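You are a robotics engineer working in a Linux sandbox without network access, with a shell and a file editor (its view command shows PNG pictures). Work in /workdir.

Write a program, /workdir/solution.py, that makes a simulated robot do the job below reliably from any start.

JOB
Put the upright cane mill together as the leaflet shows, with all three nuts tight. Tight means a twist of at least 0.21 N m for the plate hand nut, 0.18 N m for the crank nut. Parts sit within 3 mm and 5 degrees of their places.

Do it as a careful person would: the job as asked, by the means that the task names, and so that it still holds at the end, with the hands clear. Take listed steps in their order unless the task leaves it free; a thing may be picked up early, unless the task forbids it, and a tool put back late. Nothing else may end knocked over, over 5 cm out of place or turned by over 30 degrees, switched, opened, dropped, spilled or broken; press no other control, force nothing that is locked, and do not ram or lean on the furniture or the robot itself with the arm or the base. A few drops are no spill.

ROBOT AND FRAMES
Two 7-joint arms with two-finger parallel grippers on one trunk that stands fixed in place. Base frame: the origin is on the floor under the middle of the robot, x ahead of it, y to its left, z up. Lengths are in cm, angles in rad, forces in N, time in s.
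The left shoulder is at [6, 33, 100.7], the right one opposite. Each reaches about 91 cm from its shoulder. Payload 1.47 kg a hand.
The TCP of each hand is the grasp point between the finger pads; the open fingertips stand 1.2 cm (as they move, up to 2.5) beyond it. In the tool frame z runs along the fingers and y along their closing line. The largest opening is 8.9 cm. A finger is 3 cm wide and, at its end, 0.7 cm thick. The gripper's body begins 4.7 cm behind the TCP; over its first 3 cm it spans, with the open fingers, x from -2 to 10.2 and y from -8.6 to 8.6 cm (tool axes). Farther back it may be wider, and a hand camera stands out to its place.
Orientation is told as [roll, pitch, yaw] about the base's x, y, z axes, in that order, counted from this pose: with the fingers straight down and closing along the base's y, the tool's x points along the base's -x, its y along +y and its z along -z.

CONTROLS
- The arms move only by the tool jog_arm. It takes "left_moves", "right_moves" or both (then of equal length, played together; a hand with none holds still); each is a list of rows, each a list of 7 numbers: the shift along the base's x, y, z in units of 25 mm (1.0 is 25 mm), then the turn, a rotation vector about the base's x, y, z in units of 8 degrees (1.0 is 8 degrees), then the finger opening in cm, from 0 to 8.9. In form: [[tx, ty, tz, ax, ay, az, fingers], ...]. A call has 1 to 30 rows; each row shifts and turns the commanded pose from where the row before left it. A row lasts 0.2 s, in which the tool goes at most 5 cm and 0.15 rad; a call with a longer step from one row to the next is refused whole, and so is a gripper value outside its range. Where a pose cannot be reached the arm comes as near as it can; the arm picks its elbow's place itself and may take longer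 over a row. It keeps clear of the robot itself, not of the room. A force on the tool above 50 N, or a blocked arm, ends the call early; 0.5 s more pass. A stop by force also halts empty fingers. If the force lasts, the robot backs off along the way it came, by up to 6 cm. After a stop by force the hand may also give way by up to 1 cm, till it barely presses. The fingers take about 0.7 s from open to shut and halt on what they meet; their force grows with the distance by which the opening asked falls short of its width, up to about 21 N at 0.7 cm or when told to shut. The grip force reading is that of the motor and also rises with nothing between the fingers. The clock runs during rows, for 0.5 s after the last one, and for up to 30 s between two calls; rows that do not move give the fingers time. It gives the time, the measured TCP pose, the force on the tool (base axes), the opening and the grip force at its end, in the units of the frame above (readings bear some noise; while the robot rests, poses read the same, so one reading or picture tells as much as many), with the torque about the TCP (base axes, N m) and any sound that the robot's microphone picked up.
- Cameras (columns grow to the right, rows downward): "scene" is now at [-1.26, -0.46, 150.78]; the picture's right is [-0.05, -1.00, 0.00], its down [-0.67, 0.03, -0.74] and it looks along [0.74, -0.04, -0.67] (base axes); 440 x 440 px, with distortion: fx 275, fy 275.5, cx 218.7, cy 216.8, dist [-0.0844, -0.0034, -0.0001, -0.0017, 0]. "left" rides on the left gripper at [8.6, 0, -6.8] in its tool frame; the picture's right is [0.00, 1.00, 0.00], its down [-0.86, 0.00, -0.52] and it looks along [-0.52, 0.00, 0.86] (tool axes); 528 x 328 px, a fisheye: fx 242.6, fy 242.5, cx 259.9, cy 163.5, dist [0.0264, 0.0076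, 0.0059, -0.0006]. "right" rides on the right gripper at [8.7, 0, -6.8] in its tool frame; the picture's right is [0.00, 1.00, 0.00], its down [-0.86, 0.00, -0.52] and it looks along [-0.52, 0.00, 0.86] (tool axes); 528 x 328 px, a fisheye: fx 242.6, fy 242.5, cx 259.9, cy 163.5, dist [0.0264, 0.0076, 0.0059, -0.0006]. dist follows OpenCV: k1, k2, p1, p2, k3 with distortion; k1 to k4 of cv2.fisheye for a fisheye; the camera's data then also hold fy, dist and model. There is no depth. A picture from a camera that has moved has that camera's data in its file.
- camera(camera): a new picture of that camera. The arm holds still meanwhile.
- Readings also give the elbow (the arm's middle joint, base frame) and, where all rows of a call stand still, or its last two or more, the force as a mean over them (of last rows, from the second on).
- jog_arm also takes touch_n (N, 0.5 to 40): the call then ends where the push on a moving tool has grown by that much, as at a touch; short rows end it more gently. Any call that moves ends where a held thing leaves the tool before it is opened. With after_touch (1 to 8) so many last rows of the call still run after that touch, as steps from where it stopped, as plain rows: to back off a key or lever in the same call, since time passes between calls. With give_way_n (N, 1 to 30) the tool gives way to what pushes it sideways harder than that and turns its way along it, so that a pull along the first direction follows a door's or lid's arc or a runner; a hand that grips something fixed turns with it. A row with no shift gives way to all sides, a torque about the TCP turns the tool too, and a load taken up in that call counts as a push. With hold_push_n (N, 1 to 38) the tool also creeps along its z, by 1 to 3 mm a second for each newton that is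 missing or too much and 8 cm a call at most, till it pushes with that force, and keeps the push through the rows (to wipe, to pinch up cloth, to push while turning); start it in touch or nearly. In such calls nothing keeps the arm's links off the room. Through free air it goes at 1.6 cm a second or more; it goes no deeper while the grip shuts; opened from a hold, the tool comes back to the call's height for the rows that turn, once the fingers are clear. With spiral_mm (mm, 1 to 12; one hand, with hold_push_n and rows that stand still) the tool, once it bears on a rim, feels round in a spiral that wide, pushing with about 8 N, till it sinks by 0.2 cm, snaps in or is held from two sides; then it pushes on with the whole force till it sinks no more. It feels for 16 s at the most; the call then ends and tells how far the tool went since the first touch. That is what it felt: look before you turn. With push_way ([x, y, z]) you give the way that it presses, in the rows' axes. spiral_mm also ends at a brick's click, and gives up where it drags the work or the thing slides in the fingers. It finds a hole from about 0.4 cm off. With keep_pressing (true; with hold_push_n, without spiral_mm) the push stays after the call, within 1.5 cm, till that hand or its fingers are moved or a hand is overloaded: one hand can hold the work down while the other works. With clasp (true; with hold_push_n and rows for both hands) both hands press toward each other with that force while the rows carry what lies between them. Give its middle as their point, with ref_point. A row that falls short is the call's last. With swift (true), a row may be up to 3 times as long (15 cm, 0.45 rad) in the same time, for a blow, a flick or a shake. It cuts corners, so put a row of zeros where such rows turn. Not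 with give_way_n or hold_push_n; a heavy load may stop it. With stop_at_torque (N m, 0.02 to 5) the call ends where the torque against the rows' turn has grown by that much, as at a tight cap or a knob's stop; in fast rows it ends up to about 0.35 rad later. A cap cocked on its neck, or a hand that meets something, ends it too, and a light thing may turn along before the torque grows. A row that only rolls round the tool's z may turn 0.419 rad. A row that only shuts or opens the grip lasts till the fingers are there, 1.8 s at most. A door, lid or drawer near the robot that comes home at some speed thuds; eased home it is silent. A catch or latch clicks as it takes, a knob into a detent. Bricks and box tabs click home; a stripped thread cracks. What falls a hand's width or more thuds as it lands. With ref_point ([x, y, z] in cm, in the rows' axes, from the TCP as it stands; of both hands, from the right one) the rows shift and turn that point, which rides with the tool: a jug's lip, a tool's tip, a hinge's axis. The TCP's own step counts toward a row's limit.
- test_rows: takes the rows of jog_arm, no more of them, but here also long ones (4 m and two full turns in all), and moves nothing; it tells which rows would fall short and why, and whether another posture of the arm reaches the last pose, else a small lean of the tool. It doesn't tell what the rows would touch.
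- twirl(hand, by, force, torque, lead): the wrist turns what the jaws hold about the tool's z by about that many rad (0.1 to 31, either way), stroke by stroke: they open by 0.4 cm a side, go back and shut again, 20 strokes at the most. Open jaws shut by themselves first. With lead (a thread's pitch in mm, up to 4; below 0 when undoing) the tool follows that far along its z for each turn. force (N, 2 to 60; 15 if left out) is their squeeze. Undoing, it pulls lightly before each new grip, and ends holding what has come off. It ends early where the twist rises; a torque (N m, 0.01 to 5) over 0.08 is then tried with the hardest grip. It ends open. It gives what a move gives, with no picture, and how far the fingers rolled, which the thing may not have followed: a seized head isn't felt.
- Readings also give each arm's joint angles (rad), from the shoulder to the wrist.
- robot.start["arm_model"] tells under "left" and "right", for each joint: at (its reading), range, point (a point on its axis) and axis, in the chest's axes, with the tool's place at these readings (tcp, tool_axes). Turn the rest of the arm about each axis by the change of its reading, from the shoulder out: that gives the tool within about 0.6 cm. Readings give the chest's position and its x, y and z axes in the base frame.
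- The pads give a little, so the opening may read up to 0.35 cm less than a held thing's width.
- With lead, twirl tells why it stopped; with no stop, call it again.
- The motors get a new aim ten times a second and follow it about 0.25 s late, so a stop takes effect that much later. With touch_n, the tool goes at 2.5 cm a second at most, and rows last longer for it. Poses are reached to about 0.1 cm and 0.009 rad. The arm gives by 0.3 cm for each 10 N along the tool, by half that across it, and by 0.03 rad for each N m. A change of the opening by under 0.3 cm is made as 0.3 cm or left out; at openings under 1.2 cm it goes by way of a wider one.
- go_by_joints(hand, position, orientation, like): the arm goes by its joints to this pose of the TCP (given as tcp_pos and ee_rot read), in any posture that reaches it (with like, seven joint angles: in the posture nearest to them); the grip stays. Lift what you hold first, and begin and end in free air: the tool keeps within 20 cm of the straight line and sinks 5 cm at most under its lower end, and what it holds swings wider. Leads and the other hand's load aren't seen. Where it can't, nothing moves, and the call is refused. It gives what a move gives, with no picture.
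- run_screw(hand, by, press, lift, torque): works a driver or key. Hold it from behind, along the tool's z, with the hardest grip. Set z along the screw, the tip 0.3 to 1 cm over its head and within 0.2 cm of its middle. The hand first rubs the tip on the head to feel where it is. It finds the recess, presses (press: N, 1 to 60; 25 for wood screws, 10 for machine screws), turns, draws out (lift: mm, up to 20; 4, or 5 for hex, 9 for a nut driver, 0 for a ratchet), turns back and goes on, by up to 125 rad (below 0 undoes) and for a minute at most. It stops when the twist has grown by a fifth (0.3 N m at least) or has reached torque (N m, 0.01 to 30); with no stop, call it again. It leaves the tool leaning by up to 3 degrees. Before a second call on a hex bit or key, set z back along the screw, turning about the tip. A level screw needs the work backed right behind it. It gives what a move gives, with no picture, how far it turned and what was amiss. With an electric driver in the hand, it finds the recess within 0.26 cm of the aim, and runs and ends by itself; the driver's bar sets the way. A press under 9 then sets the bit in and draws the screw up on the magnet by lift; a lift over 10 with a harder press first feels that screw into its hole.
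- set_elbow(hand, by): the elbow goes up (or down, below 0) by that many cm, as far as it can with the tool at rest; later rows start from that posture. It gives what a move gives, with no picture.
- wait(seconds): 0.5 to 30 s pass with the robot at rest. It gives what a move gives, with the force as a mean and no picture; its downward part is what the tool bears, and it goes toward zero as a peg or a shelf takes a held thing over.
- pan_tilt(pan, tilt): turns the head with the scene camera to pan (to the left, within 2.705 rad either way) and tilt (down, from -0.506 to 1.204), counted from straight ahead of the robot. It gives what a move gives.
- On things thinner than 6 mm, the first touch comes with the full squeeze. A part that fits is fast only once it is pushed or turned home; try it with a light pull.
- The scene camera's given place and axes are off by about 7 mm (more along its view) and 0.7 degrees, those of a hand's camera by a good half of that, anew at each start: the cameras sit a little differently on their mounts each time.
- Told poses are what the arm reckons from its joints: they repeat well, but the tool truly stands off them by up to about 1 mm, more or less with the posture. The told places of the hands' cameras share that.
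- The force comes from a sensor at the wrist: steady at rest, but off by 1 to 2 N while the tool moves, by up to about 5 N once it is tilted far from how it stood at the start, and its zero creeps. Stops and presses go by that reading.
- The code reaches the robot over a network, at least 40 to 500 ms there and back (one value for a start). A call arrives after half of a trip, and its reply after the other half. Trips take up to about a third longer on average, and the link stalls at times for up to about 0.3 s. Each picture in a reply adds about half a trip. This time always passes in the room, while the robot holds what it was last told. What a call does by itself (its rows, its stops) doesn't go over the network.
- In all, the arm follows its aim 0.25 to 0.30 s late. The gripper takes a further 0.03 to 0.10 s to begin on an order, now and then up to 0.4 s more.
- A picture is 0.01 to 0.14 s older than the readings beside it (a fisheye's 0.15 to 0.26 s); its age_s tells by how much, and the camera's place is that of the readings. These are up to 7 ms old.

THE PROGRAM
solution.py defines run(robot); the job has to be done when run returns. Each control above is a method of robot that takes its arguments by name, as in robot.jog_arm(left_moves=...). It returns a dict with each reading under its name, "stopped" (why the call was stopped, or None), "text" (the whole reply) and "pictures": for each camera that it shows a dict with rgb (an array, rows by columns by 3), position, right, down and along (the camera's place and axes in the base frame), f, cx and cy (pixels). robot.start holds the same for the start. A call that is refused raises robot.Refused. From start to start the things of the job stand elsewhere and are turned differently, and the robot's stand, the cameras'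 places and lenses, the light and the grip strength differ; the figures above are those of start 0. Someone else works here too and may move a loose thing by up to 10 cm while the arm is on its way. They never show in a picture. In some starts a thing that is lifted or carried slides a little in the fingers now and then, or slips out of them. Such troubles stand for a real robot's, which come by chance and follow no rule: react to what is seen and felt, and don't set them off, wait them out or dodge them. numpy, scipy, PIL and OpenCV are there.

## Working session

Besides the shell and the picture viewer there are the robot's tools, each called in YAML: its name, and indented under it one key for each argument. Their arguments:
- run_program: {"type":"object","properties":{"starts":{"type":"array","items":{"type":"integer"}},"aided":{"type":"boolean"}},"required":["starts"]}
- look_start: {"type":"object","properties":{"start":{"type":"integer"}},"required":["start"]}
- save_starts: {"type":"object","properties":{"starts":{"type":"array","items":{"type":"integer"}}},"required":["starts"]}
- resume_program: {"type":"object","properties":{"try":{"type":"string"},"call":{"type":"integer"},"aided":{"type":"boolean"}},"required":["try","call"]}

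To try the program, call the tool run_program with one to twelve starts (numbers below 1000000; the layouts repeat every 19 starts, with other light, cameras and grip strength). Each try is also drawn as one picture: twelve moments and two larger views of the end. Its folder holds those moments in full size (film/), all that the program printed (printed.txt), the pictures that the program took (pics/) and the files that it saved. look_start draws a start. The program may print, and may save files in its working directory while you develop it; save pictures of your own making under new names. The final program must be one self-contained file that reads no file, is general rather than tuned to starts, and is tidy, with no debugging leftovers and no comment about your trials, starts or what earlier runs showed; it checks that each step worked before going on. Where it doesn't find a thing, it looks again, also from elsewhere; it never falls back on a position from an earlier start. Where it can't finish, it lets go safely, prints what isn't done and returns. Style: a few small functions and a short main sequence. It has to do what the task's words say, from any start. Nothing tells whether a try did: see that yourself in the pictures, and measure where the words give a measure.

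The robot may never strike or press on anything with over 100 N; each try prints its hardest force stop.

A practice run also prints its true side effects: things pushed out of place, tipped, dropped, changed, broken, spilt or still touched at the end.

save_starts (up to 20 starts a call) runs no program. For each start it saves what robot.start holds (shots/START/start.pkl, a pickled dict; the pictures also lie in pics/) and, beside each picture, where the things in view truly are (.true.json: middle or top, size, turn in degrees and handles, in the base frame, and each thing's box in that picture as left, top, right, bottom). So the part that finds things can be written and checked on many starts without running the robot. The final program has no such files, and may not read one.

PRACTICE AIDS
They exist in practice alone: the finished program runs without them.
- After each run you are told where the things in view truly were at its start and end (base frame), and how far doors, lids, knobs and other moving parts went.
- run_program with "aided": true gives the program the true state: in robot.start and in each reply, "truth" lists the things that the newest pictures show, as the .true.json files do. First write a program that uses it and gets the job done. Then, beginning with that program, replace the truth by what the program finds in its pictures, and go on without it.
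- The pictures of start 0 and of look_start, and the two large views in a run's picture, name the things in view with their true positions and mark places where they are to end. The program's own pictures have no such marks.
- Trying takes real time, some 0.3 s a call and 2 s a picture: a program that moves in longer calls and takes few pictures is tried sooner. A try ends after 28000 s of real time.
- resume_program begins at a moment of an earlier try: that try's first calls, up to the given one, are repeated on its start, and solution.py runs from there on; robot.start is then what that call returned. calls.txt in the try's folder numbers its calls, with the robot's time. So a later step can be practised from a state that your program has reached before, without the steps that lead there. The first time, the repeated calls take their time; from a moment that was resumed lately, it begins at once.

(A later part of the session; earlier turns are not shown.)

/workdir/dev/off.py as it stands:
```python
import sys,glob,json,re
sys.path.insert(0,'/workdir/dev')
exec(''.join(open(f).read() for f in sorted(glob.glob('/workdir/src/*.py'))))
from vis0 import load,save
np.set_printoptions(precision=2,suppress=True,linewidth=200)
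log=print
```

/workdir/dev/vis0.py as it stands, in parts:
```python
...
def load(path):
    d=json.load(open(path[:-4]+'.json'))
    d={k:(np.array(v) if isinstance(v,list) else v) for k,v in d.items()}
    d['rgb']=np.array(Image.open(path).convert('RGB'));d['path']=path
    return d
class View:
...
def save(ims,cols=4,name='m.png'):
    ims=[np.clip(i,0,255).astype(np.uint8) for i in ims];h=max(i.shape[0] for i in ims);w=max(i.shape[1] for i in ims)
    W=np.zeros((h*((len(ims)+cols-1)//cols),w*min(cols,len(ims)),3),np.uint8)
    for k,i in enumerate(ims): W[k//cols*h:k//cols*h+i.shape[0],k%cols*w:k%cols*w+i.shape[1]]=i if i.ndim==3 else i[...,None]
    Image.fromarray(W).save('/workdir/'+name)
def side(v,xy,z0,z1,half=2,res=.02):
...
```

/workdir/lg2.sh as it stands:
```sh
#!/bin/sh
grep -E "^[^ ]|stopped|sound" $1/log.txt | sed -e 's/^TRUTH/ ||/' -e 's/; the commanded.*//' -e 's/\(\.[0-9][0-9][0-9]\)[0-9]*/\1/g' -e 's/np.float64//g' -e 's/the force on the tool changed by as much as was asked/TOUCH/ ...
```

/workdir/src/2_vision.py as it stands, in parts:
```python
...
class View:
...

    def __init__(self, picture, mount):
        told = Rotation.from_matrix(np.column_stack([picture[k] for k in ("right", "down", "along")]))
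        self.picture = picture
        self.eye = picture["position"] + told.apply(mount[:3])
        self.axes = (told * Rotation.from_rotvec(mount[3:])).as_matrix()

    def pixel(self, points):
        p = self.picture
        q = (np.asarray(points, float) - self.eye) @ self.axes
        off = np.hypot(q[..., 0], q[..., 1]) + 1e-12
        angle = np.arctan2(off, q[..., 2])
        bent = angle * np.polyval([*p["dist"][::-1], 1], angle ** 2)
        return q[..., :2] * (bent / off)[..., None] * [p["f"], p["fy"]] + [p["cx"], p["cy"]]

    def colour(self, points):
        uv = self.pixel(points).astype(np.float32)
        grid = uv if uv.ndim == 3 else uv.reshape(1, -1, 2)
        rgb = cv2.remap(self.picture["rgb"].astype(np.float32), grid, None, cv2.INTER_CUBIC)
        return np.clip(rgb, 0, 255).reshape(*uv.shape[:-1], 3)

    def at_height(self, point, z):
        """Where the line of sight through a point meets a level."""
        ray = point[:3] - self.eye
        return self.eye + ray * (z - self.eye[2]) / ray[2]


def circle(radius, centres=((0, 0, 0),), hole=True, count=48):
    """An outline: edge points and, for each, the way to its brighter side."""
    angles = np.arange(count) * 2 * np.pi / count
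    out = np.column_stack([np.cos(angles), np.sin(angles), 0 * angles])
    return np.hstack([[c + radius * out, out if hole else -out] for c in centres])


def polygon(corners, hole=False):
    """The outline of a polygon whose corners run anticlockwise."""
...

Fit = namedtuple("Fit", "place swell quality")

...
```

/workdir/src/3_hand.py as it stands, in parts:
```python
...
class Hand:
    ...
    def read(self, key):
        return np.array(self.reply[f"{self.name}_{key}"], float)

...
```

run_program:
  starts: [11]
  aided: true

```text
start 11: the program ran to its end; ended at 44 s after 18 calls; force stops 0; side effects: none; picture: runs/016_start11/film.png
truly, at the start (base frame, cm): brass bush middle [60.9, -17.6, 75.1], turned -67.0 degrees; brass bush middle [55.4, -23.2, 75.1], turned -120.0 degrees; brass bush middle [55.3, -36.0, 75.1], turned -100.0 degrees; brass bush middle [60.2, -22.4, 75.1], turned -84.0 degrees; brass bush middle [55.8, -30.7, 75.1], turned -114.0 degrees; brass bush middle [61.2, -35.7, 75.1], turned -112.0 degrees; driving roller middle [71.0, 37.5, 81.7], turned -90.0 degrees; side roller middle [71.0, 29.0, 79.9], turned -90.0 degrees; side roller middle [71.0, 20.5, 79.9], turned -90.0 degrees; cane guide middle [71.1, 14.2, 78.6], turned -90.0 degrees; spacer sleeve middle [53.4, -42.5, 78.0], turned -83.0 degrees; spacer sleeve middle [72.3, -37.5, 78.0], turned -70.0 degrees; mill top plate middle [57.0, 20.3, 75.5], turned -84.0 degrees; mill crank middle [82.4, -16.7, 76.7], turned -65.0 degrees; plate hand nut middle [66.8, -21.5, 74.9], turned -69.0 degrees; plate hand nut middle [74.0, -31.7, 74.9], turned -96.0 degrees
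truly, at the end (base frame, cm): brass bush middle [60.9, -17.6, 75.1], turned -67.0 degrees; brass bush middle [55.4, -23.2, 75.1], turned -120.0 degrees; brass bush middle [55.3, -36.0, 75.1], turned -100.0 degrees; brass bush middle [60.2, -22.4, 75.1], turned -84.0 degrees; brass bush middle [55.8, -30.7, 75.1], turned -114.0 degrees; brass bush middle [61.2, -35.7, 75.1], turned -112.0 degrees; driving roller middle [71.0, 37.5, 81.7], turned -90.0 degrees; side roller middle [71.0, 29.0, 79.9], turned -90.0 degrees; side roller middle [71.0, 20.5, 79.9], turned -90.0 degrees; cane guide middle [71.1, 14.2, 78.6], turned -90.0 degrees; spacer sleeve middle [53.4, -42.5, 78.0], turned -83.0 degrees; spacer sleeve middle [72.3, -37.5, 78.0], turned -70.0 degrees; mill top plate middle [57.0, 20.3, 75.5], turned -84.0 degrees; mill crank middle [82.4, -16.7, 76.7], turned -65.0 degrees; plate hand nut middle [66.8, -21.5, 74.9], turned -69.0 degrees; plate hand nut middle [74.0, -31.7, 74.9], turned -96.0 degrees
```

```bash
cd /workdir && cat > dev/t3.py <<'E'
exec(open('/workdir/dev/off.py').read())
import vis0
M=np.array([0.0073, -0.08024, 0.06386, -0.0004, -0.00299, 0.00011])
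fs=sorted(glob.glob(sorted(glob.glob('runs/*'))[-1]+'/pics/*_left.png'))[1:]
save([vis0.side(vis0.View(load(f),M),[60,-18],94,119,12,.04) for f in (fs[0],fs[1],fs[2],fs[4])],2)
E
python3 dev/t3.py
```

```text
(no output)
```

View /workdir/m.png

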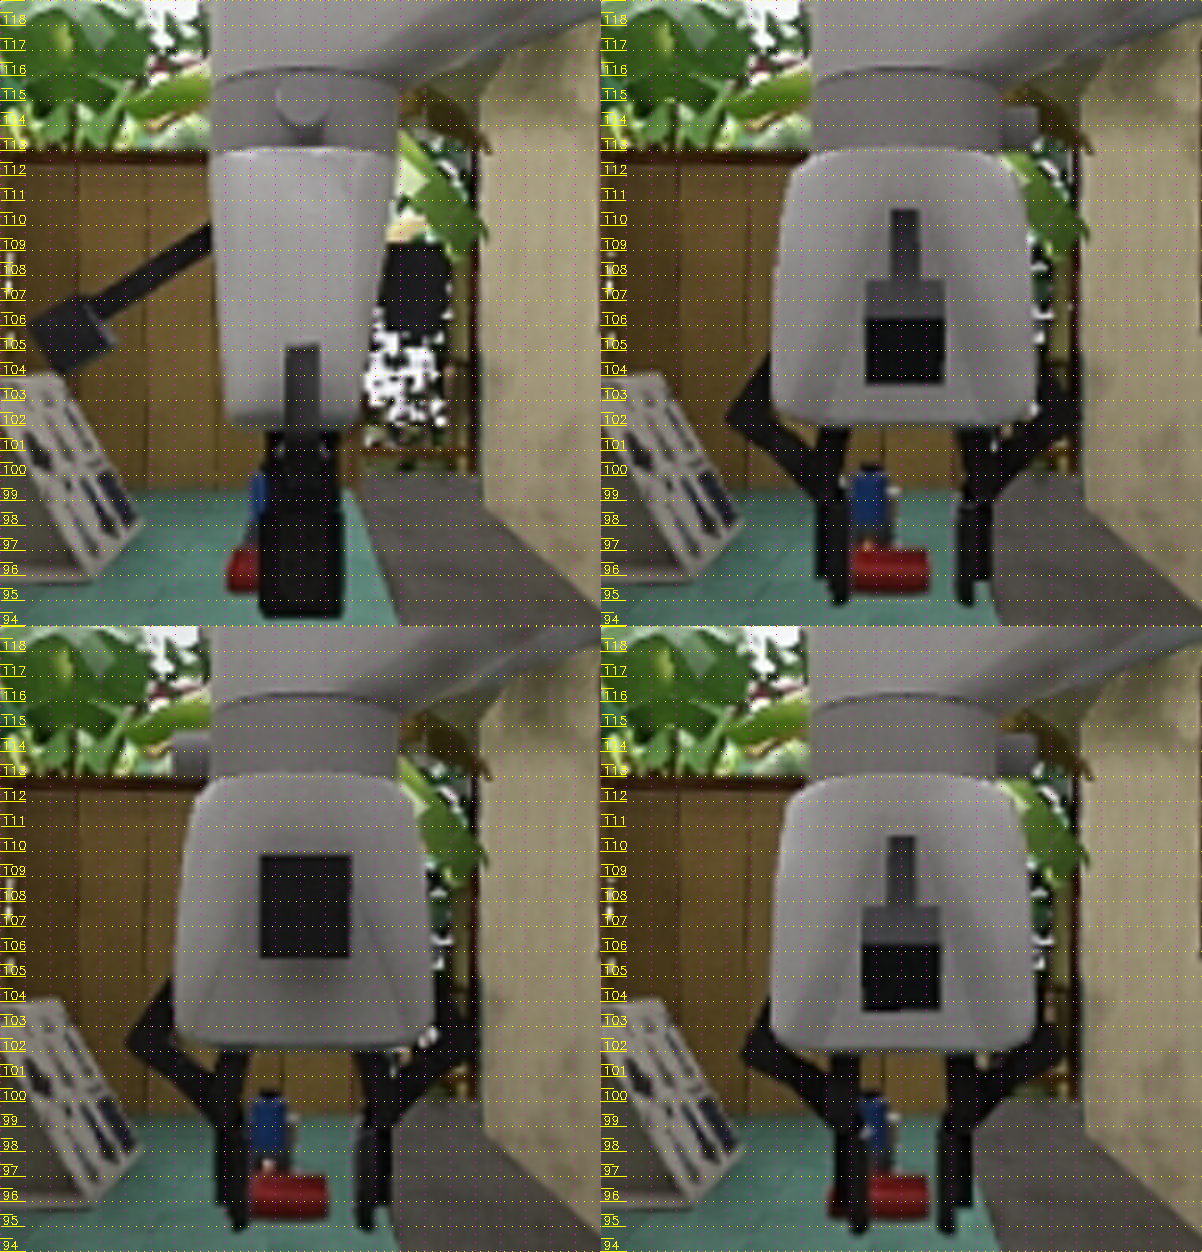

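```bash
cd /workdir && cp -r src dev/src_v1 && cat > src/1_head.py <<'E'
"""Assemble the upright cane mill in the leaflet's order.

Lengths are in cm and angles in degrees. A place is [x, y, z, yaw] in the base frame.
"""
import itertools
from collections import namedtuple

import cv2
import numpy as np
from scipy.ndimage import maximum_filter, median_filter
from scipy.optimize import least_squares
from scipy.spatial.transform import Rotation

# The mill, counted from the mouth of the driving roller's socket; x points away from the spout.
SOCKETS = np.array([[0, 0, 0], [-3.214, -3.83, 0], [-3.214, 3.83, 0]])
STUDS = np.array([[-0.6, 7.82, 0], [-0.6, -7.82, 0]])
GUIDE_SOCKET = np.array([-3.9, 0, 0])
BASE_HEIGHT, PLATE_TOP, JOURNAL_TOP, STUD_TOP, CRANK_TOP, SHAFT_TOP = 3.4, 9.0, 10.1, 10.6, 12.6, 13.8
RIB, KNOB, TOOTH = np.array([-3.5, 0, 0]), np.array([7.6, 0, 4.2]), 360 / 14

# A part is located by its upper face, height above its foot. It is held at hold above its foot, across its width.
Part = namedtuple("Part", "name height hold width tilt bore")
BUSH = Part("bush", 2.2, 1.6, 2.64, 10, 0.5)
SLEEVE = Part("spacer sleeve", 8.0, 6.2, 2.2, 20, 0.445)
HAND_NUT = Part("plate hand nut", 1.9, 1.0, 3.0, 20, 0.41)
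CRANK_NUT = Part("crank nut", 1.7, 0.9, 2.66, 20, 0.31)
GUIDE = Part("cane guide", 7.8, 5.4, 1.3, 20, None)
ROLLER = Part("roller", 8.5, 9.3, 1.0, 20, None)
PLATE = Part("top plate", 1.0, 1.75, 1.0, 20, None)
CRANK = Part("crank", 1.2, 0.7, 2.4, 20, None)
RINGS = BUSH, SLEEVE, HAND_NUT, CRANK_NUT

UP = np.array([0.0, 0.0, 1.0])
FINGERTIP = np.array([0.0, 0.0, 2.45])
WIDE = 8.9


class Trouble(Exception):
    """A step did not work."""


def turn(degrees, axis="z"):
    return Rotation.from_euler(axis, degrees, degrees=True).as_matrix()


def attitude(heading, tilt):
    """Tool axes with the camera on the side of the heading and the fingers leaning that way."""
    return turn(heading + 180) @ turn(tilt, "y") @ np.diag([-1.0, 1.0, -1.0])


def on(place, offset):
    """Points given in a thing's own axes, in the base frame."""
    return place[:3] + np.asarray(offset, float) @ turn(place[3]).T


def bearing(vector):
    return np.degrees(np.arctan2(vector[1], vector[0]))


def wrap(angle, period=360):
    return (angle + period / 2) % period - period / 2


def apart(a, b):
    return np.linalg.norm(np.asarray(a)[..., :2] - np.asarray(b)[..., :2], axis=-1)


E
python3 - <<'E'
s=open('/workdir/dev/src_v1/2_vision.py').read()
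s=s[:s.index('Fit = namedtuple')]
s+='''CASTING = circle(0.95, SOCKETS)
GEAR = circle(2.17, hole=False, count=84)
GUIDE_TOP = polygon([(-0.67, -0.65), (0.42, -0.65), (0.78, 0), (0.42, 0.65), (-0.67, 0.65)])
CRANK_ARM = polygon([(0, -1.22), (6, -0.95), (6, 0.95), (0, 1.22)])
CRANK_ARM = CRANK_ARM[:, abs(CRANK_ARM[1, :, 1]) > 0.5]
CRANK_HOLE = polygon([(-0.43, -0.43), (0.43, -0.43), (0.43, 0.43), (-0.43, 0.43)], hole=True)
OUTLINES = {PLATE: CASTING, ROLLER: GEAR, GUIDE: GUIDE_TOP, CRANK: np.hstack([CRANK_ARM, CRANK_HOLE, CRANK_HOLE])}

Fit = namedtuple("Fit", "place swell quality")


def edge_offsets(view, points, normals, reach, any_edge=False):
    """How far along each normal the edge lies, and whether there is a clear one."""
    steps = np.arange(-reach, reach + 0.01, 0.02)
    light = (view.colour(points[:, None] + normals[:, None] * steps[:, None]) / 255) ** 2
    slope = cv2.GaussianBlur(np.diff(light, axis=1), (9, 1), 2)
    slope = np.linalg.norm(slope if any_edge else slope.clip(0), axis=2)
    peak = slope.max(1)
    weight = np.clip(slope - 0.6 * peak[:, None], 0, None)
    offsets = weight @ (steps[:-1] + 0.01) / (weight.sum(1) + 1e-12)
    clear = (peak > 0.12 * np.percentile(peak, 75)) & (peak > 0.012 * light.max((1, 2)) + 1e-4)
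    return offsets, clear & (abs(offsets) < 0.85 * reach)


def fit(view, outline, place, reach=0.35):
    """Slide and turn a level outline onto the edges in the picture."""
    place, swell = np.array([*place, 0.0][:4], float), 0.0
    for span in (reach, min(reach, 0.28), min(reach, 0.22)):
        arms, normals = outline @ turn(place[3]).T
        offsets, clear = edge_offsets(view, place[:3] + arms + swell * normals, normals, span)
        model = np.column_stack([normals[:, :2], np.cross(arms, normals)[:, 2], np.ones(len(arms))])
        weight = clear * 1.0
        for scale in (0.3, 0.15, 0.08, 0.05, 0.04, 0.04):
            step = np.linalg.lstsq(model * weight[:, None], offsets * weight, rcond=1e-3)[0]
            miss = offsets - model @ step
            weight = clear / (1 + (miss / scale) ** 2)
        place += [step[0], step[1], 0, np.degrees(step[2])]
        swell += step[3]
    return Fit(place, swell, np.mean(clear & (abs(miss) < 0.06)))


def level_grid(centre, half):
    steps = np.arange(-half, half, 0.1)
    return np.stack(np.meshgrid(steps, steps, [0.0], indexing="ij"), -1)[:, :, 0] + centre[:3]


def spots(view, centre, half, core, rim, bright=False):
    """Points on a level that are darker (or brighter) than all round at the distance rim; best first."""
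    grid = level_grid(centre, half)
    rgb = view.colour(grid)
    image = -np.log(rgb.min(2) + 15) if bright else np.log(rgb[..., 0] + 15)
    smooth = cv2.GaussianBlur(image, (0, 0), 1.2)
    around = [np.roll(smooth, np.rint(10 * p[:2]).astype(int), (0, 1)) for p in circle(rim, count=12)[0]]
    score = np.sort(around, axis=0)[1 + bright] - cv2.GaussianBlur(image, (0, 0), 4 * core)
    peaks = (score == maximum_filter(score, 15)) & (score > 0.18)
    return grid[peaks][np.argsort(-score[peaks])][:60]


def is_red(rgb):
    return (rgb[..., 0] > 1.25 * rgb[..., 1]) & (rgb[..., 0] - rgb[..., 1] > 2 * (rgb[..., 1] - rgb[..., 2]))


def colour_round(view, centre, radius):
    return np.median(view.colour(centre[:3] + circle(radius)[0]), axis=0)


def rim_seen(view, ring, centre, slack):
    """The share of a ring's rim, on the side away from the camera, that lies where it should."""
    points, normals = circle(ring.width / 2, [centre[:3]])
    far = np.argsort(normals @ (view.eye - centre[:3]))[:24]
    offsets, clear = edge_offsets(view, points[far], normals[far], 0.45, any_edge=True)
    return np.mean(clear & (abs(offsets) < slack))


def find_rings(view, centre, half):
    """Bushes, sleeves and nuts that stand on the table round a point of it, as (part, place)."""
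    found = []
    for point in spots(view, centre + 2 * UP, half, 0.4, 0.95):
        red, green, blue = colour_round(view, point, 0.95)
        brass = red > 175 or blue < 0.6 * red
        guesses = []
        for ring in ((BUSH, CRANK_NUT) if brass else (SLEEVE, HAND_NUT)) if 0.6 * red < green < 1.25 * red else ():
            bore = fit(view, circle(ring.bore), view.at_height(point, centre[2] + ring.height))
            rim = rim_seen(view, ring, bore.place, 0.17)
            if bore.quality > 0.6 and abs(bore.swell) < 0.12 and rim > 0.6:
                guesses.append((abs(bore.swell), ring, bore.place))
        found += [guess[1:] for guess in sorted(guesses)[:1]]
    return found


def find_casting(view, z, base):
    """The base or the top plate, by its three sockets; their spacing tells its height."""
    found = spots(view, np.array([*view.eye[:2], z]), 32, 0.9, 1.45)
    found = [fit(view, circle(0.95), p, 0.5) for p in found if is_red(colour_round(view, p, 1.45))]
    found = [complex(*f.place[:2]) for f in found if f.quality > 0.6 and abs(f.swell) < 0.25]
    pattern = SOCKETS[:, 0] + 1j * SOCKETS[:, 1]
    for trio in itertools.permutations(found, 3):
        scale, origin = np.polyfit(pattern, trio, 1)
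        if not 0.75 < abs(scale) < 1.3 or abs(scale * pattern + origin - trio).max() > 0.2:
            continue
        rear = view.eye + (np.array([origin.real, origin.imag, z]) - view.eye) / abs(scale)
        place = np.array([*rear, np.degrees(np.angle(scale))])
        corners = view.colour(on(place, [[-5, 8, 0], [-5, -8, 0], [-6.3, 3, 0], [-6.3, -3, 0]]))
        if (is_red(corners).sum() >= 3) == base:
            return place
    return None


def find_crank(view, centre, half):
    """The crank's square hole, with the yaw of its arm."""
    for point in spots(view, centre + CRANK.height * UP, half, 0.4, 0.85):
        arms = [(view.colour(on([*point, yaw], CRANK_ARM[0] * 0.7)).min(1).mean(), yaw) for yaw in range(-180, 180, 4)]
        crank = fit(view, OUTLINES[CRANK], [*point, max(arms)[1]])
        red, green, _ = view.colour(on(crank.place, [KNOB - UP]))[0]
        if crank.quality > 0.55 and abs(crank.swell) < 0.2 and red > 1.2 * green:
            return [(CRANK, crank.place)]
    return []


def find_steel(view, part, centre, half):
    """Rollers, by their gears, or the guide, by its top, on the level of a point; best first."""
    core, rim, yaws, least = (2.5, 3.2, [0], 0.4) if part is ROLLER else (0.7, 1.5, range(-180, 180, 30), 0.7)
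    found = [max((fit(view, OUTLINES[part], [*p, yaw]) for yaw in yaws), key=lambda f: f.quality)
             for p in spots(view, centre, half, core, rim, bright=True)[:12]]
    return [f.place for f in sorted(found, key=lambda f: -f.quality) if f.quality > least and abs(f.swell) < 0.12]


def tooth_yaw(view, gear):
    """The direction of one of a gear's teeth."""
    points, out = circle(2.42, [gear[:3]], count=168)
    rgb = view.colour(points)
    teeth = np.linalg.norm(rgb - median_filter(rgb, (13, 1), mode="wrap"), axis=1)
    return np.degrees(np.angle(teeth @ (out[:, 0] + 1j * out[:, 1]) ** 14)) / 14


'''
open('/workdir/src/2_vision.py','w').write(s)
E
cat > dev/t2.py <<'E'
exec(open('/workdir/dev/off.py').read())
import time
for s in (0,8,10,13,16,18):
    for f in sorted(glob.glob(f'runs/006_start{s}/pics/*_right.png'))[1:]:
        v=View(load(f),np.zeros(6))
        t=time.time();r=find_rings(v,np.array([68,-30,74.]),25);c=find_crank(v,np.array([68,-30,74.]),25)
        print(s,[sum(k is K for k,p in r) for K in RINGS],[p.round(1) for k,p in c],find_casting(v,77,True),round(time.time()-t,1),end=' ')
    v=View(load(sorted(glob.glob(f'runs/006_start{s}/pics/*_left.png'))[1]),np.zeros(6))
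    print('\n    ',find_casting(v,75,False),[round(tooth_yaw(v,g)%TOOTH,1) for g in find_steel(v,ROLLER,np.array([68,25,82.8]),22)],find_steel(v,GUIDE,np.array([68,25,82.5]),22))
M=np.array([0.0073, -0.08024, 0.06386, -0.0004, -0.00299, 0.00011])
for n,z in[(129,82.8),(152,82.8),(172,82.8),(168,84.9),(189,84.9),(209,84.9)]:
    v=View(load(f'runs/007_start11/pics/{n}_left.png'),M)
    print(n,[(g[:2],round(tooth_yaw(v,g),1)) for g in find_steel(v,ROLLER,np.array([*v.eye[:2],z]),22)],find_steel(v,GUIDE,np.array([*v.eye[:2],z-.3 if z<83 else 83.6]),22))
E
python3 dev/t2.py | sed 's/np.float64//g;s/array//g'
```

```text
0 [7, 2, 2, 1] [([  78.3,  -18. ,   75.2, -121.2])] [70.42 -2.58 76.62 -0.02] 0.4 0 [5, 2, 1, 1] [([  78.6,  -18.1,   75.2, -120.9])] None 0.4 
     [62.77 27.   74.48 -2.22] [(12.2), (12.1), (12.6)] [([71.04, 14.05, 82.5 , -0.46])]
8 [6, 2, 2, 1] [([ 76. , -23.9,  75.2, -81.9])] [70.97 -3.11 76.34  0.32] 0.3 8 [6, 2, 3, 1] [([ 64.6, -21.9,  75.2,  52.7])] None 0.5 
     [63.23 25.4  74.99 10.13] [(12.7), (13.5), (12.6)] [([71.51, 14.16, 82.5 , -0.76])]
10 [6, 2, 2, 1] [] [70.42 -3.04 77.    0.24] 0.5 10 [5, 2, 2, 1] [([ 81.9, -22.7,  75.2, -79.6])] None 0.3 
     [ 59.74  25.75  74.96 -11.93] [(12.1), (12.8), (12.4)] [([70.72, 14.04, 82.5 , -2.03])]
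13 [6, 2, 2, 2] [([ 77. , -21.7,  75.2, -98.4])] [71.47 -2.89 76.87 -0.36] 0.4 13 [5, 1, 1, 2] [([ 77.3, -21.8,  75.2, -98.3])] None 0.4 
     [62.32 24.56 75.09 -7.16] [(13.2), (14.3), (12.5)] [([70.99, 14.08, 82.5 , -1.69])]
16 [6, 2, 2, 1] [] [69.92 -3.25 77.61 -0.36] 0.5 16 [6, 3, 2, 1] [([  85.7,  -21.7,   75.2, -103.9])] None 0.4 
     [59.16 27.44 74.2  19.7 ] [(11.8), (11.3), (12.8)] [([69.93, 14.64, 82.5 ,  1.79])]
18 [7, 2, 2, 1] [([ 78.8, -10.5,  75.2, -94.5])] [70.94 -2.5  77.29 -0.31] 0.4 18 [5, 2, 2, 1] [([ 78.8, -10.5,  75.2, -94.6])] None 0.4 
     [62.32 22.75 75.66 -5.37] [(13.3), (12.7)] [([71.26, 13.67, 82.5 , -0.25])]
129 [(([71.06, 29.06]), (-12.8)), (([71.04, 20.56]), (12.8)), (([71.09, 37.56]), (12.2))] [([71.01, 14.3 , 82.5 ,  0.87])]
152 [(([70.92, 20.5 ]), (11.9))] []
172 [(([70.94, 20.53]), (-12.8))] []
168 [] [([66.8 , -2.91, 83.6 , -0.11])]
189 [(([70.65, -2.97]), (10.3)), (([67.49, -6.71]), (-0.6))] [([66.79, -2.93, 83.6 ,  0.56])]
209 [] [([66.75, -2.92, 83.6 ,  1.29])]
```

```bash
cd /workdir && cat > dev/t3.py <<'E'
exec(open('/workdir/dev/off.py').read())
import vis0
def things(s):
    return {(t['name'],*t['centre']) for c in ['scene','left','right'] for t in json.load(open(f'shots/{s%19}/pics/000_{c}.true.json'))['things']}
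ims=[]
def tile(v,p,txt):
    im=np.ascontiguousarray(v.colour(level_grid(p,4)[::-1,::-1]).astype(np.uint8));im=cv2.resize(im,(160,160));cv2.putText(im,txt,(2,12),0,.4,(255,255,0));ims.append(im)
for s in (0,8,10,13,16,18):
    for f in sorted(glob.glob(f'runs/006_start{s}/pics/*_right.png'))[1:]:
        v=View(load(f),np.zeros(6));T=things(s)
        r=find_rings(v,np.array([68,-30,74.]),25)
        for k,p in r:
            if not any(k.name in t[0] and apart(t[1:],p)<1.6 for t in T) or sum(apart(p,q)<2 for _,q in r)>1: tile(v,p,f'{s} +{k.name[:6]} {p[:2].round()}')
        for t in T:
            for k in RINGS:
                if k.name in t[0] and not any(K is k and apart(t[1:],p)<1.6 for K,p in r): tile(v,np.array([*t[1:3],74+k.height]),f'{s} miss {k.name}')
save(ims,8)
M=np.array([0.0073, -0.08024, 0.06386, -0.0004, -0.00299, 0.00011])
for n,p in[(129,[71,29,82.8]),(152,[71,37.5,82.8]),(172,[71,29,82.8]),(175,[71,29,82.8]),(168,[70.6,-3,84.9]),(209,[70.6,-3,84.9]),(209,[67.4,.8,84.9])]:
    v=View(load(f'runs/007_start11/pics/{n}_left.png'),M);print(n,fit(v,GEAR,p))
E
python3 dev/t3.py | sed 's/np.float64//g;s/array//g'
```

```text
129 Fit(place=([71.06, 29.06, 82.8 , -0.  ]), swell=(0.014745201943119547), quality=(0.9404761904761905))
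152 Fit(place=([70.97, 37.56, 82.8 ,  0.  ]), swell=(0.028519173719921756), quality=(0.5595238095238095))
172 Fit(place=([70.96, 29.05, 82.8 , -0.  ]), swell=(0.02109304963495246), quality=(0.5833333333333334))
175 Fit(place=([70.93, 29.02, 82.8 , -0.  ]), swell=(0.03379281236545134), quality=(0.44047619047619047))
168 Fit(place=([70.68, -2.99, 84.9 , -0.  ]), swell=(0.02821997879393944), quality=(0.75))
209 Fit(place=([70.62, -2.99, 84.9 ,  0.  ]), swell=(0.004597600710845177), quality=(0.9523809523809523))
209 Fit(place=([67.5 ,  0.95, 84.9 ,  0.  ]), swell=(0.02424241748967082), quality=(0.8095238095238095))
```

View /workdir/m.png

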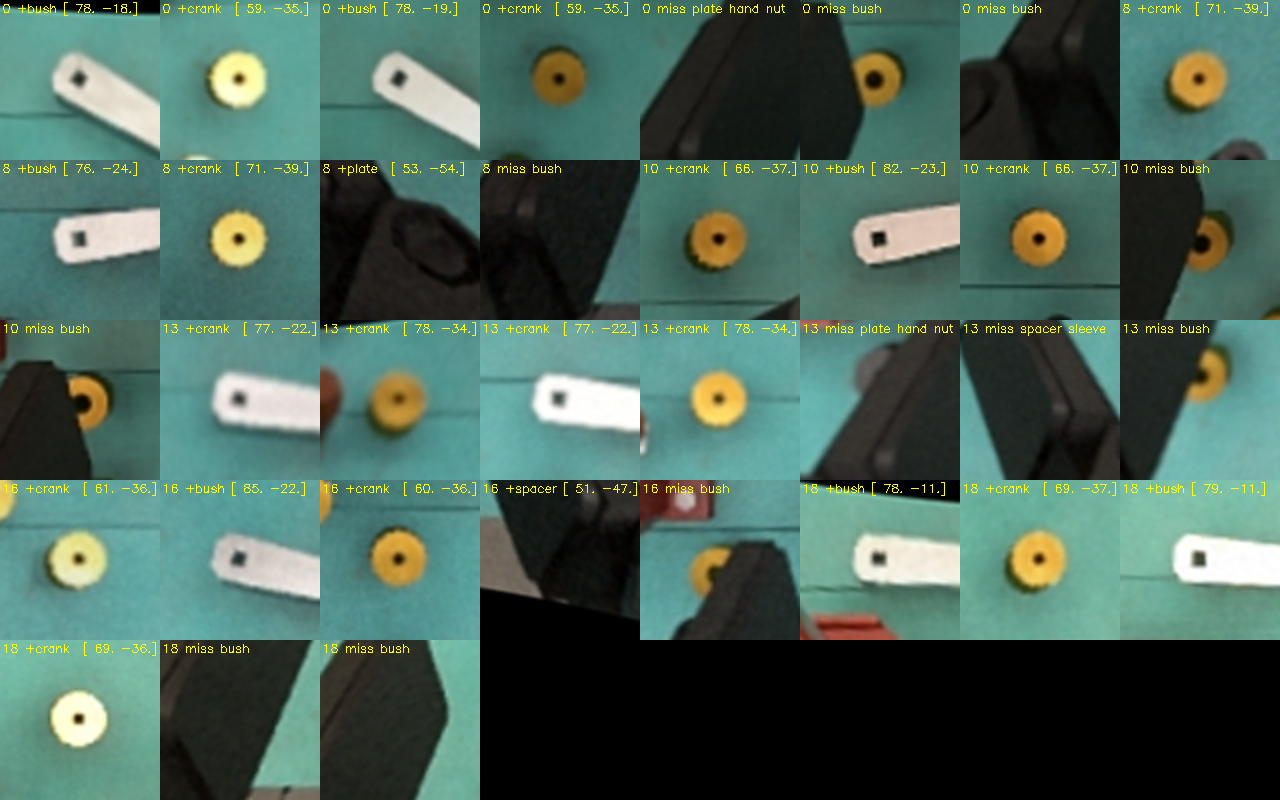

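```bash
cd /workdir && python3 - <<'E'
s=open('src/2_vision.py').read()
a=s.index('def find_rings');b=s.index('def find_casting')
s=s[:a]+'''def find_rings(view, centre, half):
    """Bushes, sleeves and nuts that stand on the table round a point of it, as (part, place)."""
    found = []
    for point in spots(view, centre + 2 * UP, half, 0.4, 0.95):
        red, green, blue = face = colour_round(view, point, 0.95)
        alike = np.linalg.norm(view.colour(point + circle(2.1)[0]) - face, axis=1) < 18 + 0.12 * red
        if alike.mean() > 0.1 or not 0.6 * red < green < 1.25 * red:
            continue
        guesses = []
        for ring in (BUSH, CRANK_NUT) if red > 175 or blue < 0.6 * red else (SLEEVE, HAND_NUT):
            bore = fit(view, circle(ring.bore), view.at_height(point, centre[2] + ring.height))
            if bore.quality > 0.6 and abs(bore.swell) < 0.12 and rim_seen(view, ring, bore.place, 0.17) > 0.6:
                guesses.append((abs(bore.swell), ring, bore.place))
        found += [guess[1:] for guess in sorted(guesses)[:1]]
    return found


'''+s[b:]
a=s.index('def find_crank');b=s.index('def find_steel')
s=s[:a]+'''def find_crank(view, centre, half):
    """The crank's square hole, with the yaw of its arm, as a list of one (part, place) or none."""
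    for point in spots(view, centre + CRANK.height * UP, half, 0.4, 0.85):
        arms = {yaw: view.colour(on([*point, yaw], CRANK_ARM[0] * 0.7)) for yaw in range(-180, 180, 4)}
        yaw = max(arms, key=lambda yaw: arms[yaw].min(1).mean())
        crank = fit(view, OUTLINES[CRANK], [*point, yaw])
        steel = arms[yaw].min(1) > 0.7 * arms[yaw].max(1) + 10
        if crank.quality > 0.55 and abs(crank.swell) < 0.2 and steel.mean() > 0.8:
            return [(CRANK, crank.place)]
    return []


'''+s[b:]
s=s.replace('''        self.picture = picture
''','''        self.picture, self.rgb = picture, picture["rgb"].astype(np.float32)
''').replace('self.picture["rgb"].astype(np.float32), grid','self.rgb, grid')
open('src/2_vision.py','w').write(s)
E
cat > src/3_hand.py <<'E'
# ---------------------------------------------------------------- moving

class Hand:
    """One arm, steered by a point that rides with the tool: the fingertips or a held part's foot."""

    def __init__(self, robot, name):
        self.robot, self.name, self.reply = robot, name, robot.start
        self.side = 1 if name == "left" else -1
        self.mount, self.base = np.zeros(6), None
        self.rider, self.opening, self.taken_from = FINGERTIP, WIDE, None
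        self.heading, self.tilt = 0.0, 0.0
        self.aim, self.aim_is_sure = self.pose(), True

    def read(self, key):
        return np.array(self.reply[f"{self.name}_{key}"], float)

    def pose(self):
        return self.read("tcp_pos"), Rotation.from_euler("xyz", self.read("ee_rot")).as_matrix() @ attitude(180, 0)

    def point(self):
        tcp, axes = self.pose()
        return tcp + axes @ self.rider

    def steer_by(self, point):
        tcp, axes = self.pose()
        self.rider = (point[:3] - tcp) @ axes

    def mill(self, offset, z=0.0):
        """A point given in the mill's axes, as this arm reckons it."""
        return on(self.base, offset) + z * UP

    def table(self, point):
        return np.array([*point[:2], self.base[2] - BASE_HEIGHT])

    def jog(self, rows, **options):
        """Play rows and keep track of the commanded pose; tells why they were cut short, if so."""
        for first in range(0, len(rows), 30):
            chunk = [[float(v) for v in row] for row in rows[first:first + 30]]
            self.reply = self.robot.jog_arm(**{f"{self.name}_moves": chunk}, **options)
            if self.reply["stopped"]:
                break
        (aim, aim_axes), (tcp, axes) = self.aim, self.pose()
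        twist = Rotation.from_matrix(axes @ aim_axes.T).as_rotvec()
        sure = not self.reply["stopped"] and "hold_push_n" not in options and np.linalg.norm(tcp - aim) < 0.4
        share = 0.15 if sure and self.aim_is_sure else 1.0
        self.aim = aim + share * (tcp - aim), Rotation.from_rotvec(share * twist).as_matrix() @ aim_axes
        self.aim_is_sure = sure
        return self.reply["stopped"]

    def still(self, count):
        return [[0, 0, 0, 0, 0, 0, self.opening]] * count

    def move(self, point=None, heading=None, tilt=None, step=3.0, swing=8.0, **options):
        """Take the steered point straight to a place while the tool turns about it."""
        tcp, axes = self.aim
        start = np.array([*(tcp + axes @ self.rider), self.heading, self.tilt])
        goal = np.array([*(start if point is None else point)[:3], self.heading if heading is None else heading,
                         self.tilt if tilt is None else tilt])
        way = goal - start
        count = int(max(np.linalg.norm(way[:3]) / step, np.linalg.norm(way[3:]) / swing)) + 1
        rows = []
        for stage in np.linspace(start, goal, count + 1):
            next_axes = attitude(*stage[3:])
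            next_tcp = stage[:3] - next_axes @ self.rider
            twist = Rotation.from_matrix(next_axes @ axes.T).as_rotvec(degrees=True)
            rows.append([*(next_tcp - tcp) / 2.5, *twist / 8, self.opening])
            tcp, axes = next_tcp, next_axes
        self.aim, self.heading, self.tilt = (tcp, axes), goal[3], goal[4]
        stopped = self.jog(rows + self.still(1), **options)
        if stopped and way[3:].any():
            middle = (start[3] + goal[3]) / 2
            self.heading = middle + wrap(bearing(self.aim[1][:, 1]) + 90 - middle)
            self.tilt = np.degrees(np.arcsin(self.aim[1][2, 0])) if way[4] else self.tilt
        return stopped

    def go(self, point=None, heading=None, tilt=None, **options):
        """A move through free air."""
        if self.move(point, heading, tilt, **options):
            raise Trouble(f"the {self.name} hand was stopped: {self.reply['stopped']}")
        if point is not None and np.linalg.norm(self.point() - point[:3]) > 0.8:
            raise Trouble(f"the {self.name} hand fell short of its aim")

    def rise(self, z, **options):
        point = self.aim[0] + self.aim[1] @ self.rider
        if point[2] < z - 0.2:
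            self.go([*point[:2], z], **options)

    def travel(self, point, heading, tilt):
        """Go to a point by way of a level above the mill."""
        level = max(point[2], self.base[2] + SHAFT_TOP + 5)
        self.rise(level)
        self.go([*point[:2], level], heading, tilt)
        if point[2] < level:
            self.go(point)

    def grip(self, opening):
        self.opening = opening
        self.jog(self.still(3))
        return float(self.read("width"))

    def release(self):
        self.grip(min(WIDE, float(self.read("width")) + 0.9))
        self.rider, self.taken_from = FINGERTIP, None

    def look(self):
        return View(self.robot.camera(camera=self.name)["pictures"][self.name], self.mount)

    def unfold(self):
        """Go by the joints to the parking place, with the wrist in the middle of its range."""
        self.heading, self.tilt = 0.0, 31.0
        position = [50.0, 28.0 * self.side, 102.0]
        self.reply = self.robot.go_by_joints(hand=self.name, position=position, like=[0, 0.2, 0, 2, 0, 0.5, 0],
                                             orientation=[0.0, float(np.radians(self.tilt)), np.pi])
        self.aim = np.array(position), attitude(self.heading, self.tilt)

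    def park(self):
        self.rise(97)
        self.go([52, 28 * self.side, 100], 0, 31)

    def reaches(self, tips, heading, tilt):
        along = attitude(heading, tilt)[:, 2]
        wrist = tips - 27.15 * along - [6, 33 * self.side, 100.7]
        return np.hypot(wrist @ along, np.linalg.norm(np.cross(wrist, along)) - 7.6) < 63.5


def find_base(hand):
    for x, y in (55, -5), (60, -15), (60, 5), (48, -10):
        hand.go([x, y, 98])
        base = find_casting(hand.look(), 77, True)
        if base is not None:
            return base
    raise Trouble("the mill's base is not to be seen")


def calibrate(hand, base):
    """Find how the camera sits on the hand, and where the base is, from views all round it."""
    sights = []
    for x, y, heading, tilt in [(-5, 0, 0, 45), (-3, 10, 0, 20), (-3, -7, 0, 20), (-7, 0, 50, 20), (-9, 0, -10, 5),
                                (-3, 3, -70, 20), (-5, 4, -120, 10), (-7, 0, -160, -25)]:
        hand.go(on(base, [x, y * hand.side, STUD_TOP + 3]), heading * hand.side, tilt)
        view = hand.look()
        seen = find_casting(view, base[2], True)
        for socket in SOCKETS if seen is not None else []:
            hole = fit(view, circle(0.94), on(seen, socket))
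            if hole.quality > 0.8:
                sights.append((view, socket, view.pixel(hole.place[:3])))
    hand.go(on(base, [-12, 8 * hand.side, 20]), 0, 20)
    hand.park()

    def misses(guess):
        seen = [view.mounted(guess[4:]).pixel(on(guess[:4], socket)) - pixel for view, socket, pixel in sights]
        return np.concatenate([*seen, guess[4:7] * 0.4, guess[7:] * 25])

    best = least_squares(misses, [*base, *hand.mount], loss="soft_l1", f_scale=0.4, x_scale="jac")
    if len(sights) < 15 or np.std(best.fun) > 0.8:
        raise Trouble(f"the {hand.name} camera could not be calibrated on the base")
    hand.mount, hand.base = best.x[4:], best.x[:4]


def posts(hand, things):
    """Points on the sides of the mill and of the loose things, which the gripper has to miss."""
    rounds = [(hand.mill(stud, STUD_TOP + 0.4), 1.6) for stud in STUDS]
    rounds += [(hand.mill(socket, JOURNAL_TOP), 2.8) for socket in SOCKETS] + [(hand.mill(SHAFT_TOP * UP), 1)]
    rounds += [(hand.mill([x, y, 0]), 1.3) for x in (-5.4, -1.5, 2.2) for y in (-8.8, -4.4, 0, 4.4, 8.8)]
    for part, place in things:
        tops = on(place, [[0, 0, 0], [3.5, 0, 0], KNOB]) if part is CRANK else [place[:3]]
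        rounds += [(top, part.width / 2) for top in tops]
    return np.vstack([circle(radius, [top - depth * UP for depth in np.arange(0, top[2] - hand.table(top)[2])],
                             count=12)[0] for top, radius in rounds])


def clearance(tips, heading, tilt, opening, points):
    """The least gap between the points and the fingers, their links, the gripper's body and the camera."""
    x, y, z = ((points - tips) @ attitude(heading, tilt)).T
    half = opening / 2
    blocks = [(-1.5, 1.5, half + 0.7, 0), (-1.5, 1.5, half + 1.35, 1), (-1, 1, half + 3.2, 4.8), (-1, 1, half + 5, 6.2),
              (-3, 3, 5.3, 7), (0, 11, 1.3, 9), (-5.9, 0, 1.7, 10.8)]
    return min(np.max([back - x, x - front, abs(y) - side, z + low], axis=0).min() for back, front, side, low in blocks)


E
python3 - <<'E'
s=open('/workdir/src/2_vision.py').read()
a=s.index('    def __init__(self, picture, mount)');b=s.index('    def pixel')
s=s[:a]+'''    def __init__(self, picture, mount):
        self.picture, self.rgb = picture, picture["rgb"].astype(np.float32)
        self.mounted(mount)

    def mounted(self, mount):
        told = Rotation.from_matrix(np.column_stack([self.picture[k] for k in ("right", "down", "along")]))
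        self.eye = self.picture["position"] + told.apply(mount[:3])
        self.axes = (told * Rotation.from_rotvec(mount[3:])).as_matrix()
        return self

'''+s[b:]
open('/workdir/src/2_vision.py','w').write(s)
E
python3 dev/t2.py | sed 's/np.float64//g;s/array//g' | grep -v "^ " | head -6
```

```text
0 [6, 2, 2, 1] [([  78.3,  -18. ,   75.2, -121.2])] [70.42 -2.58 76.62 -0.02] 0.3 0 [4, 2, 1, 1] [([  78.6,  -18.1,   75.2, -120.9])] None 0.3 
8 [6, 2, 2, 1] [([ 76. , -23.9,  75.2, -81.9])] [70.97 -3.11 76.34  0.32] 0.3 8 [5, 2, 2, 1] [([ 76.3, -24.1,  75.2, -82.5])] None 0.3 
10 [6, 2, 2, 1] [] [70.42 -3.04 77.    0.24] 0.4 10 [4, 2, 2, 1] [([ 81.9, -22.7,  75.2, -79.6])] None 0.3 
13 [6, 2, 2, 1] [([ 77. , -21.7,  75.2, -98.4])] [71.47 -2.89 76.87 -0.36] 0.3 13 [5, 1, 1, 1] [([ 77.3, -21.8,  75.2, -98.3])] None 0.3 
16 [6, 2, 2, 1] [] [69.92 -3.25 77.61 -0.36] 0.4 16 [5, 2, 2, 1] [([  85.7,  -21.7,   75.2, -103.9])] None 0.3 
18 [6, 2, 2, 1] [([ 78.8, -10.5,  75.2, -94.5])] [70.94 -2.5  77.29 -0.31] 0.3 18 [4, 2, 2, 1] [([ 78.8, -10.5,  75.2, -94.6])] None 0.3 
```

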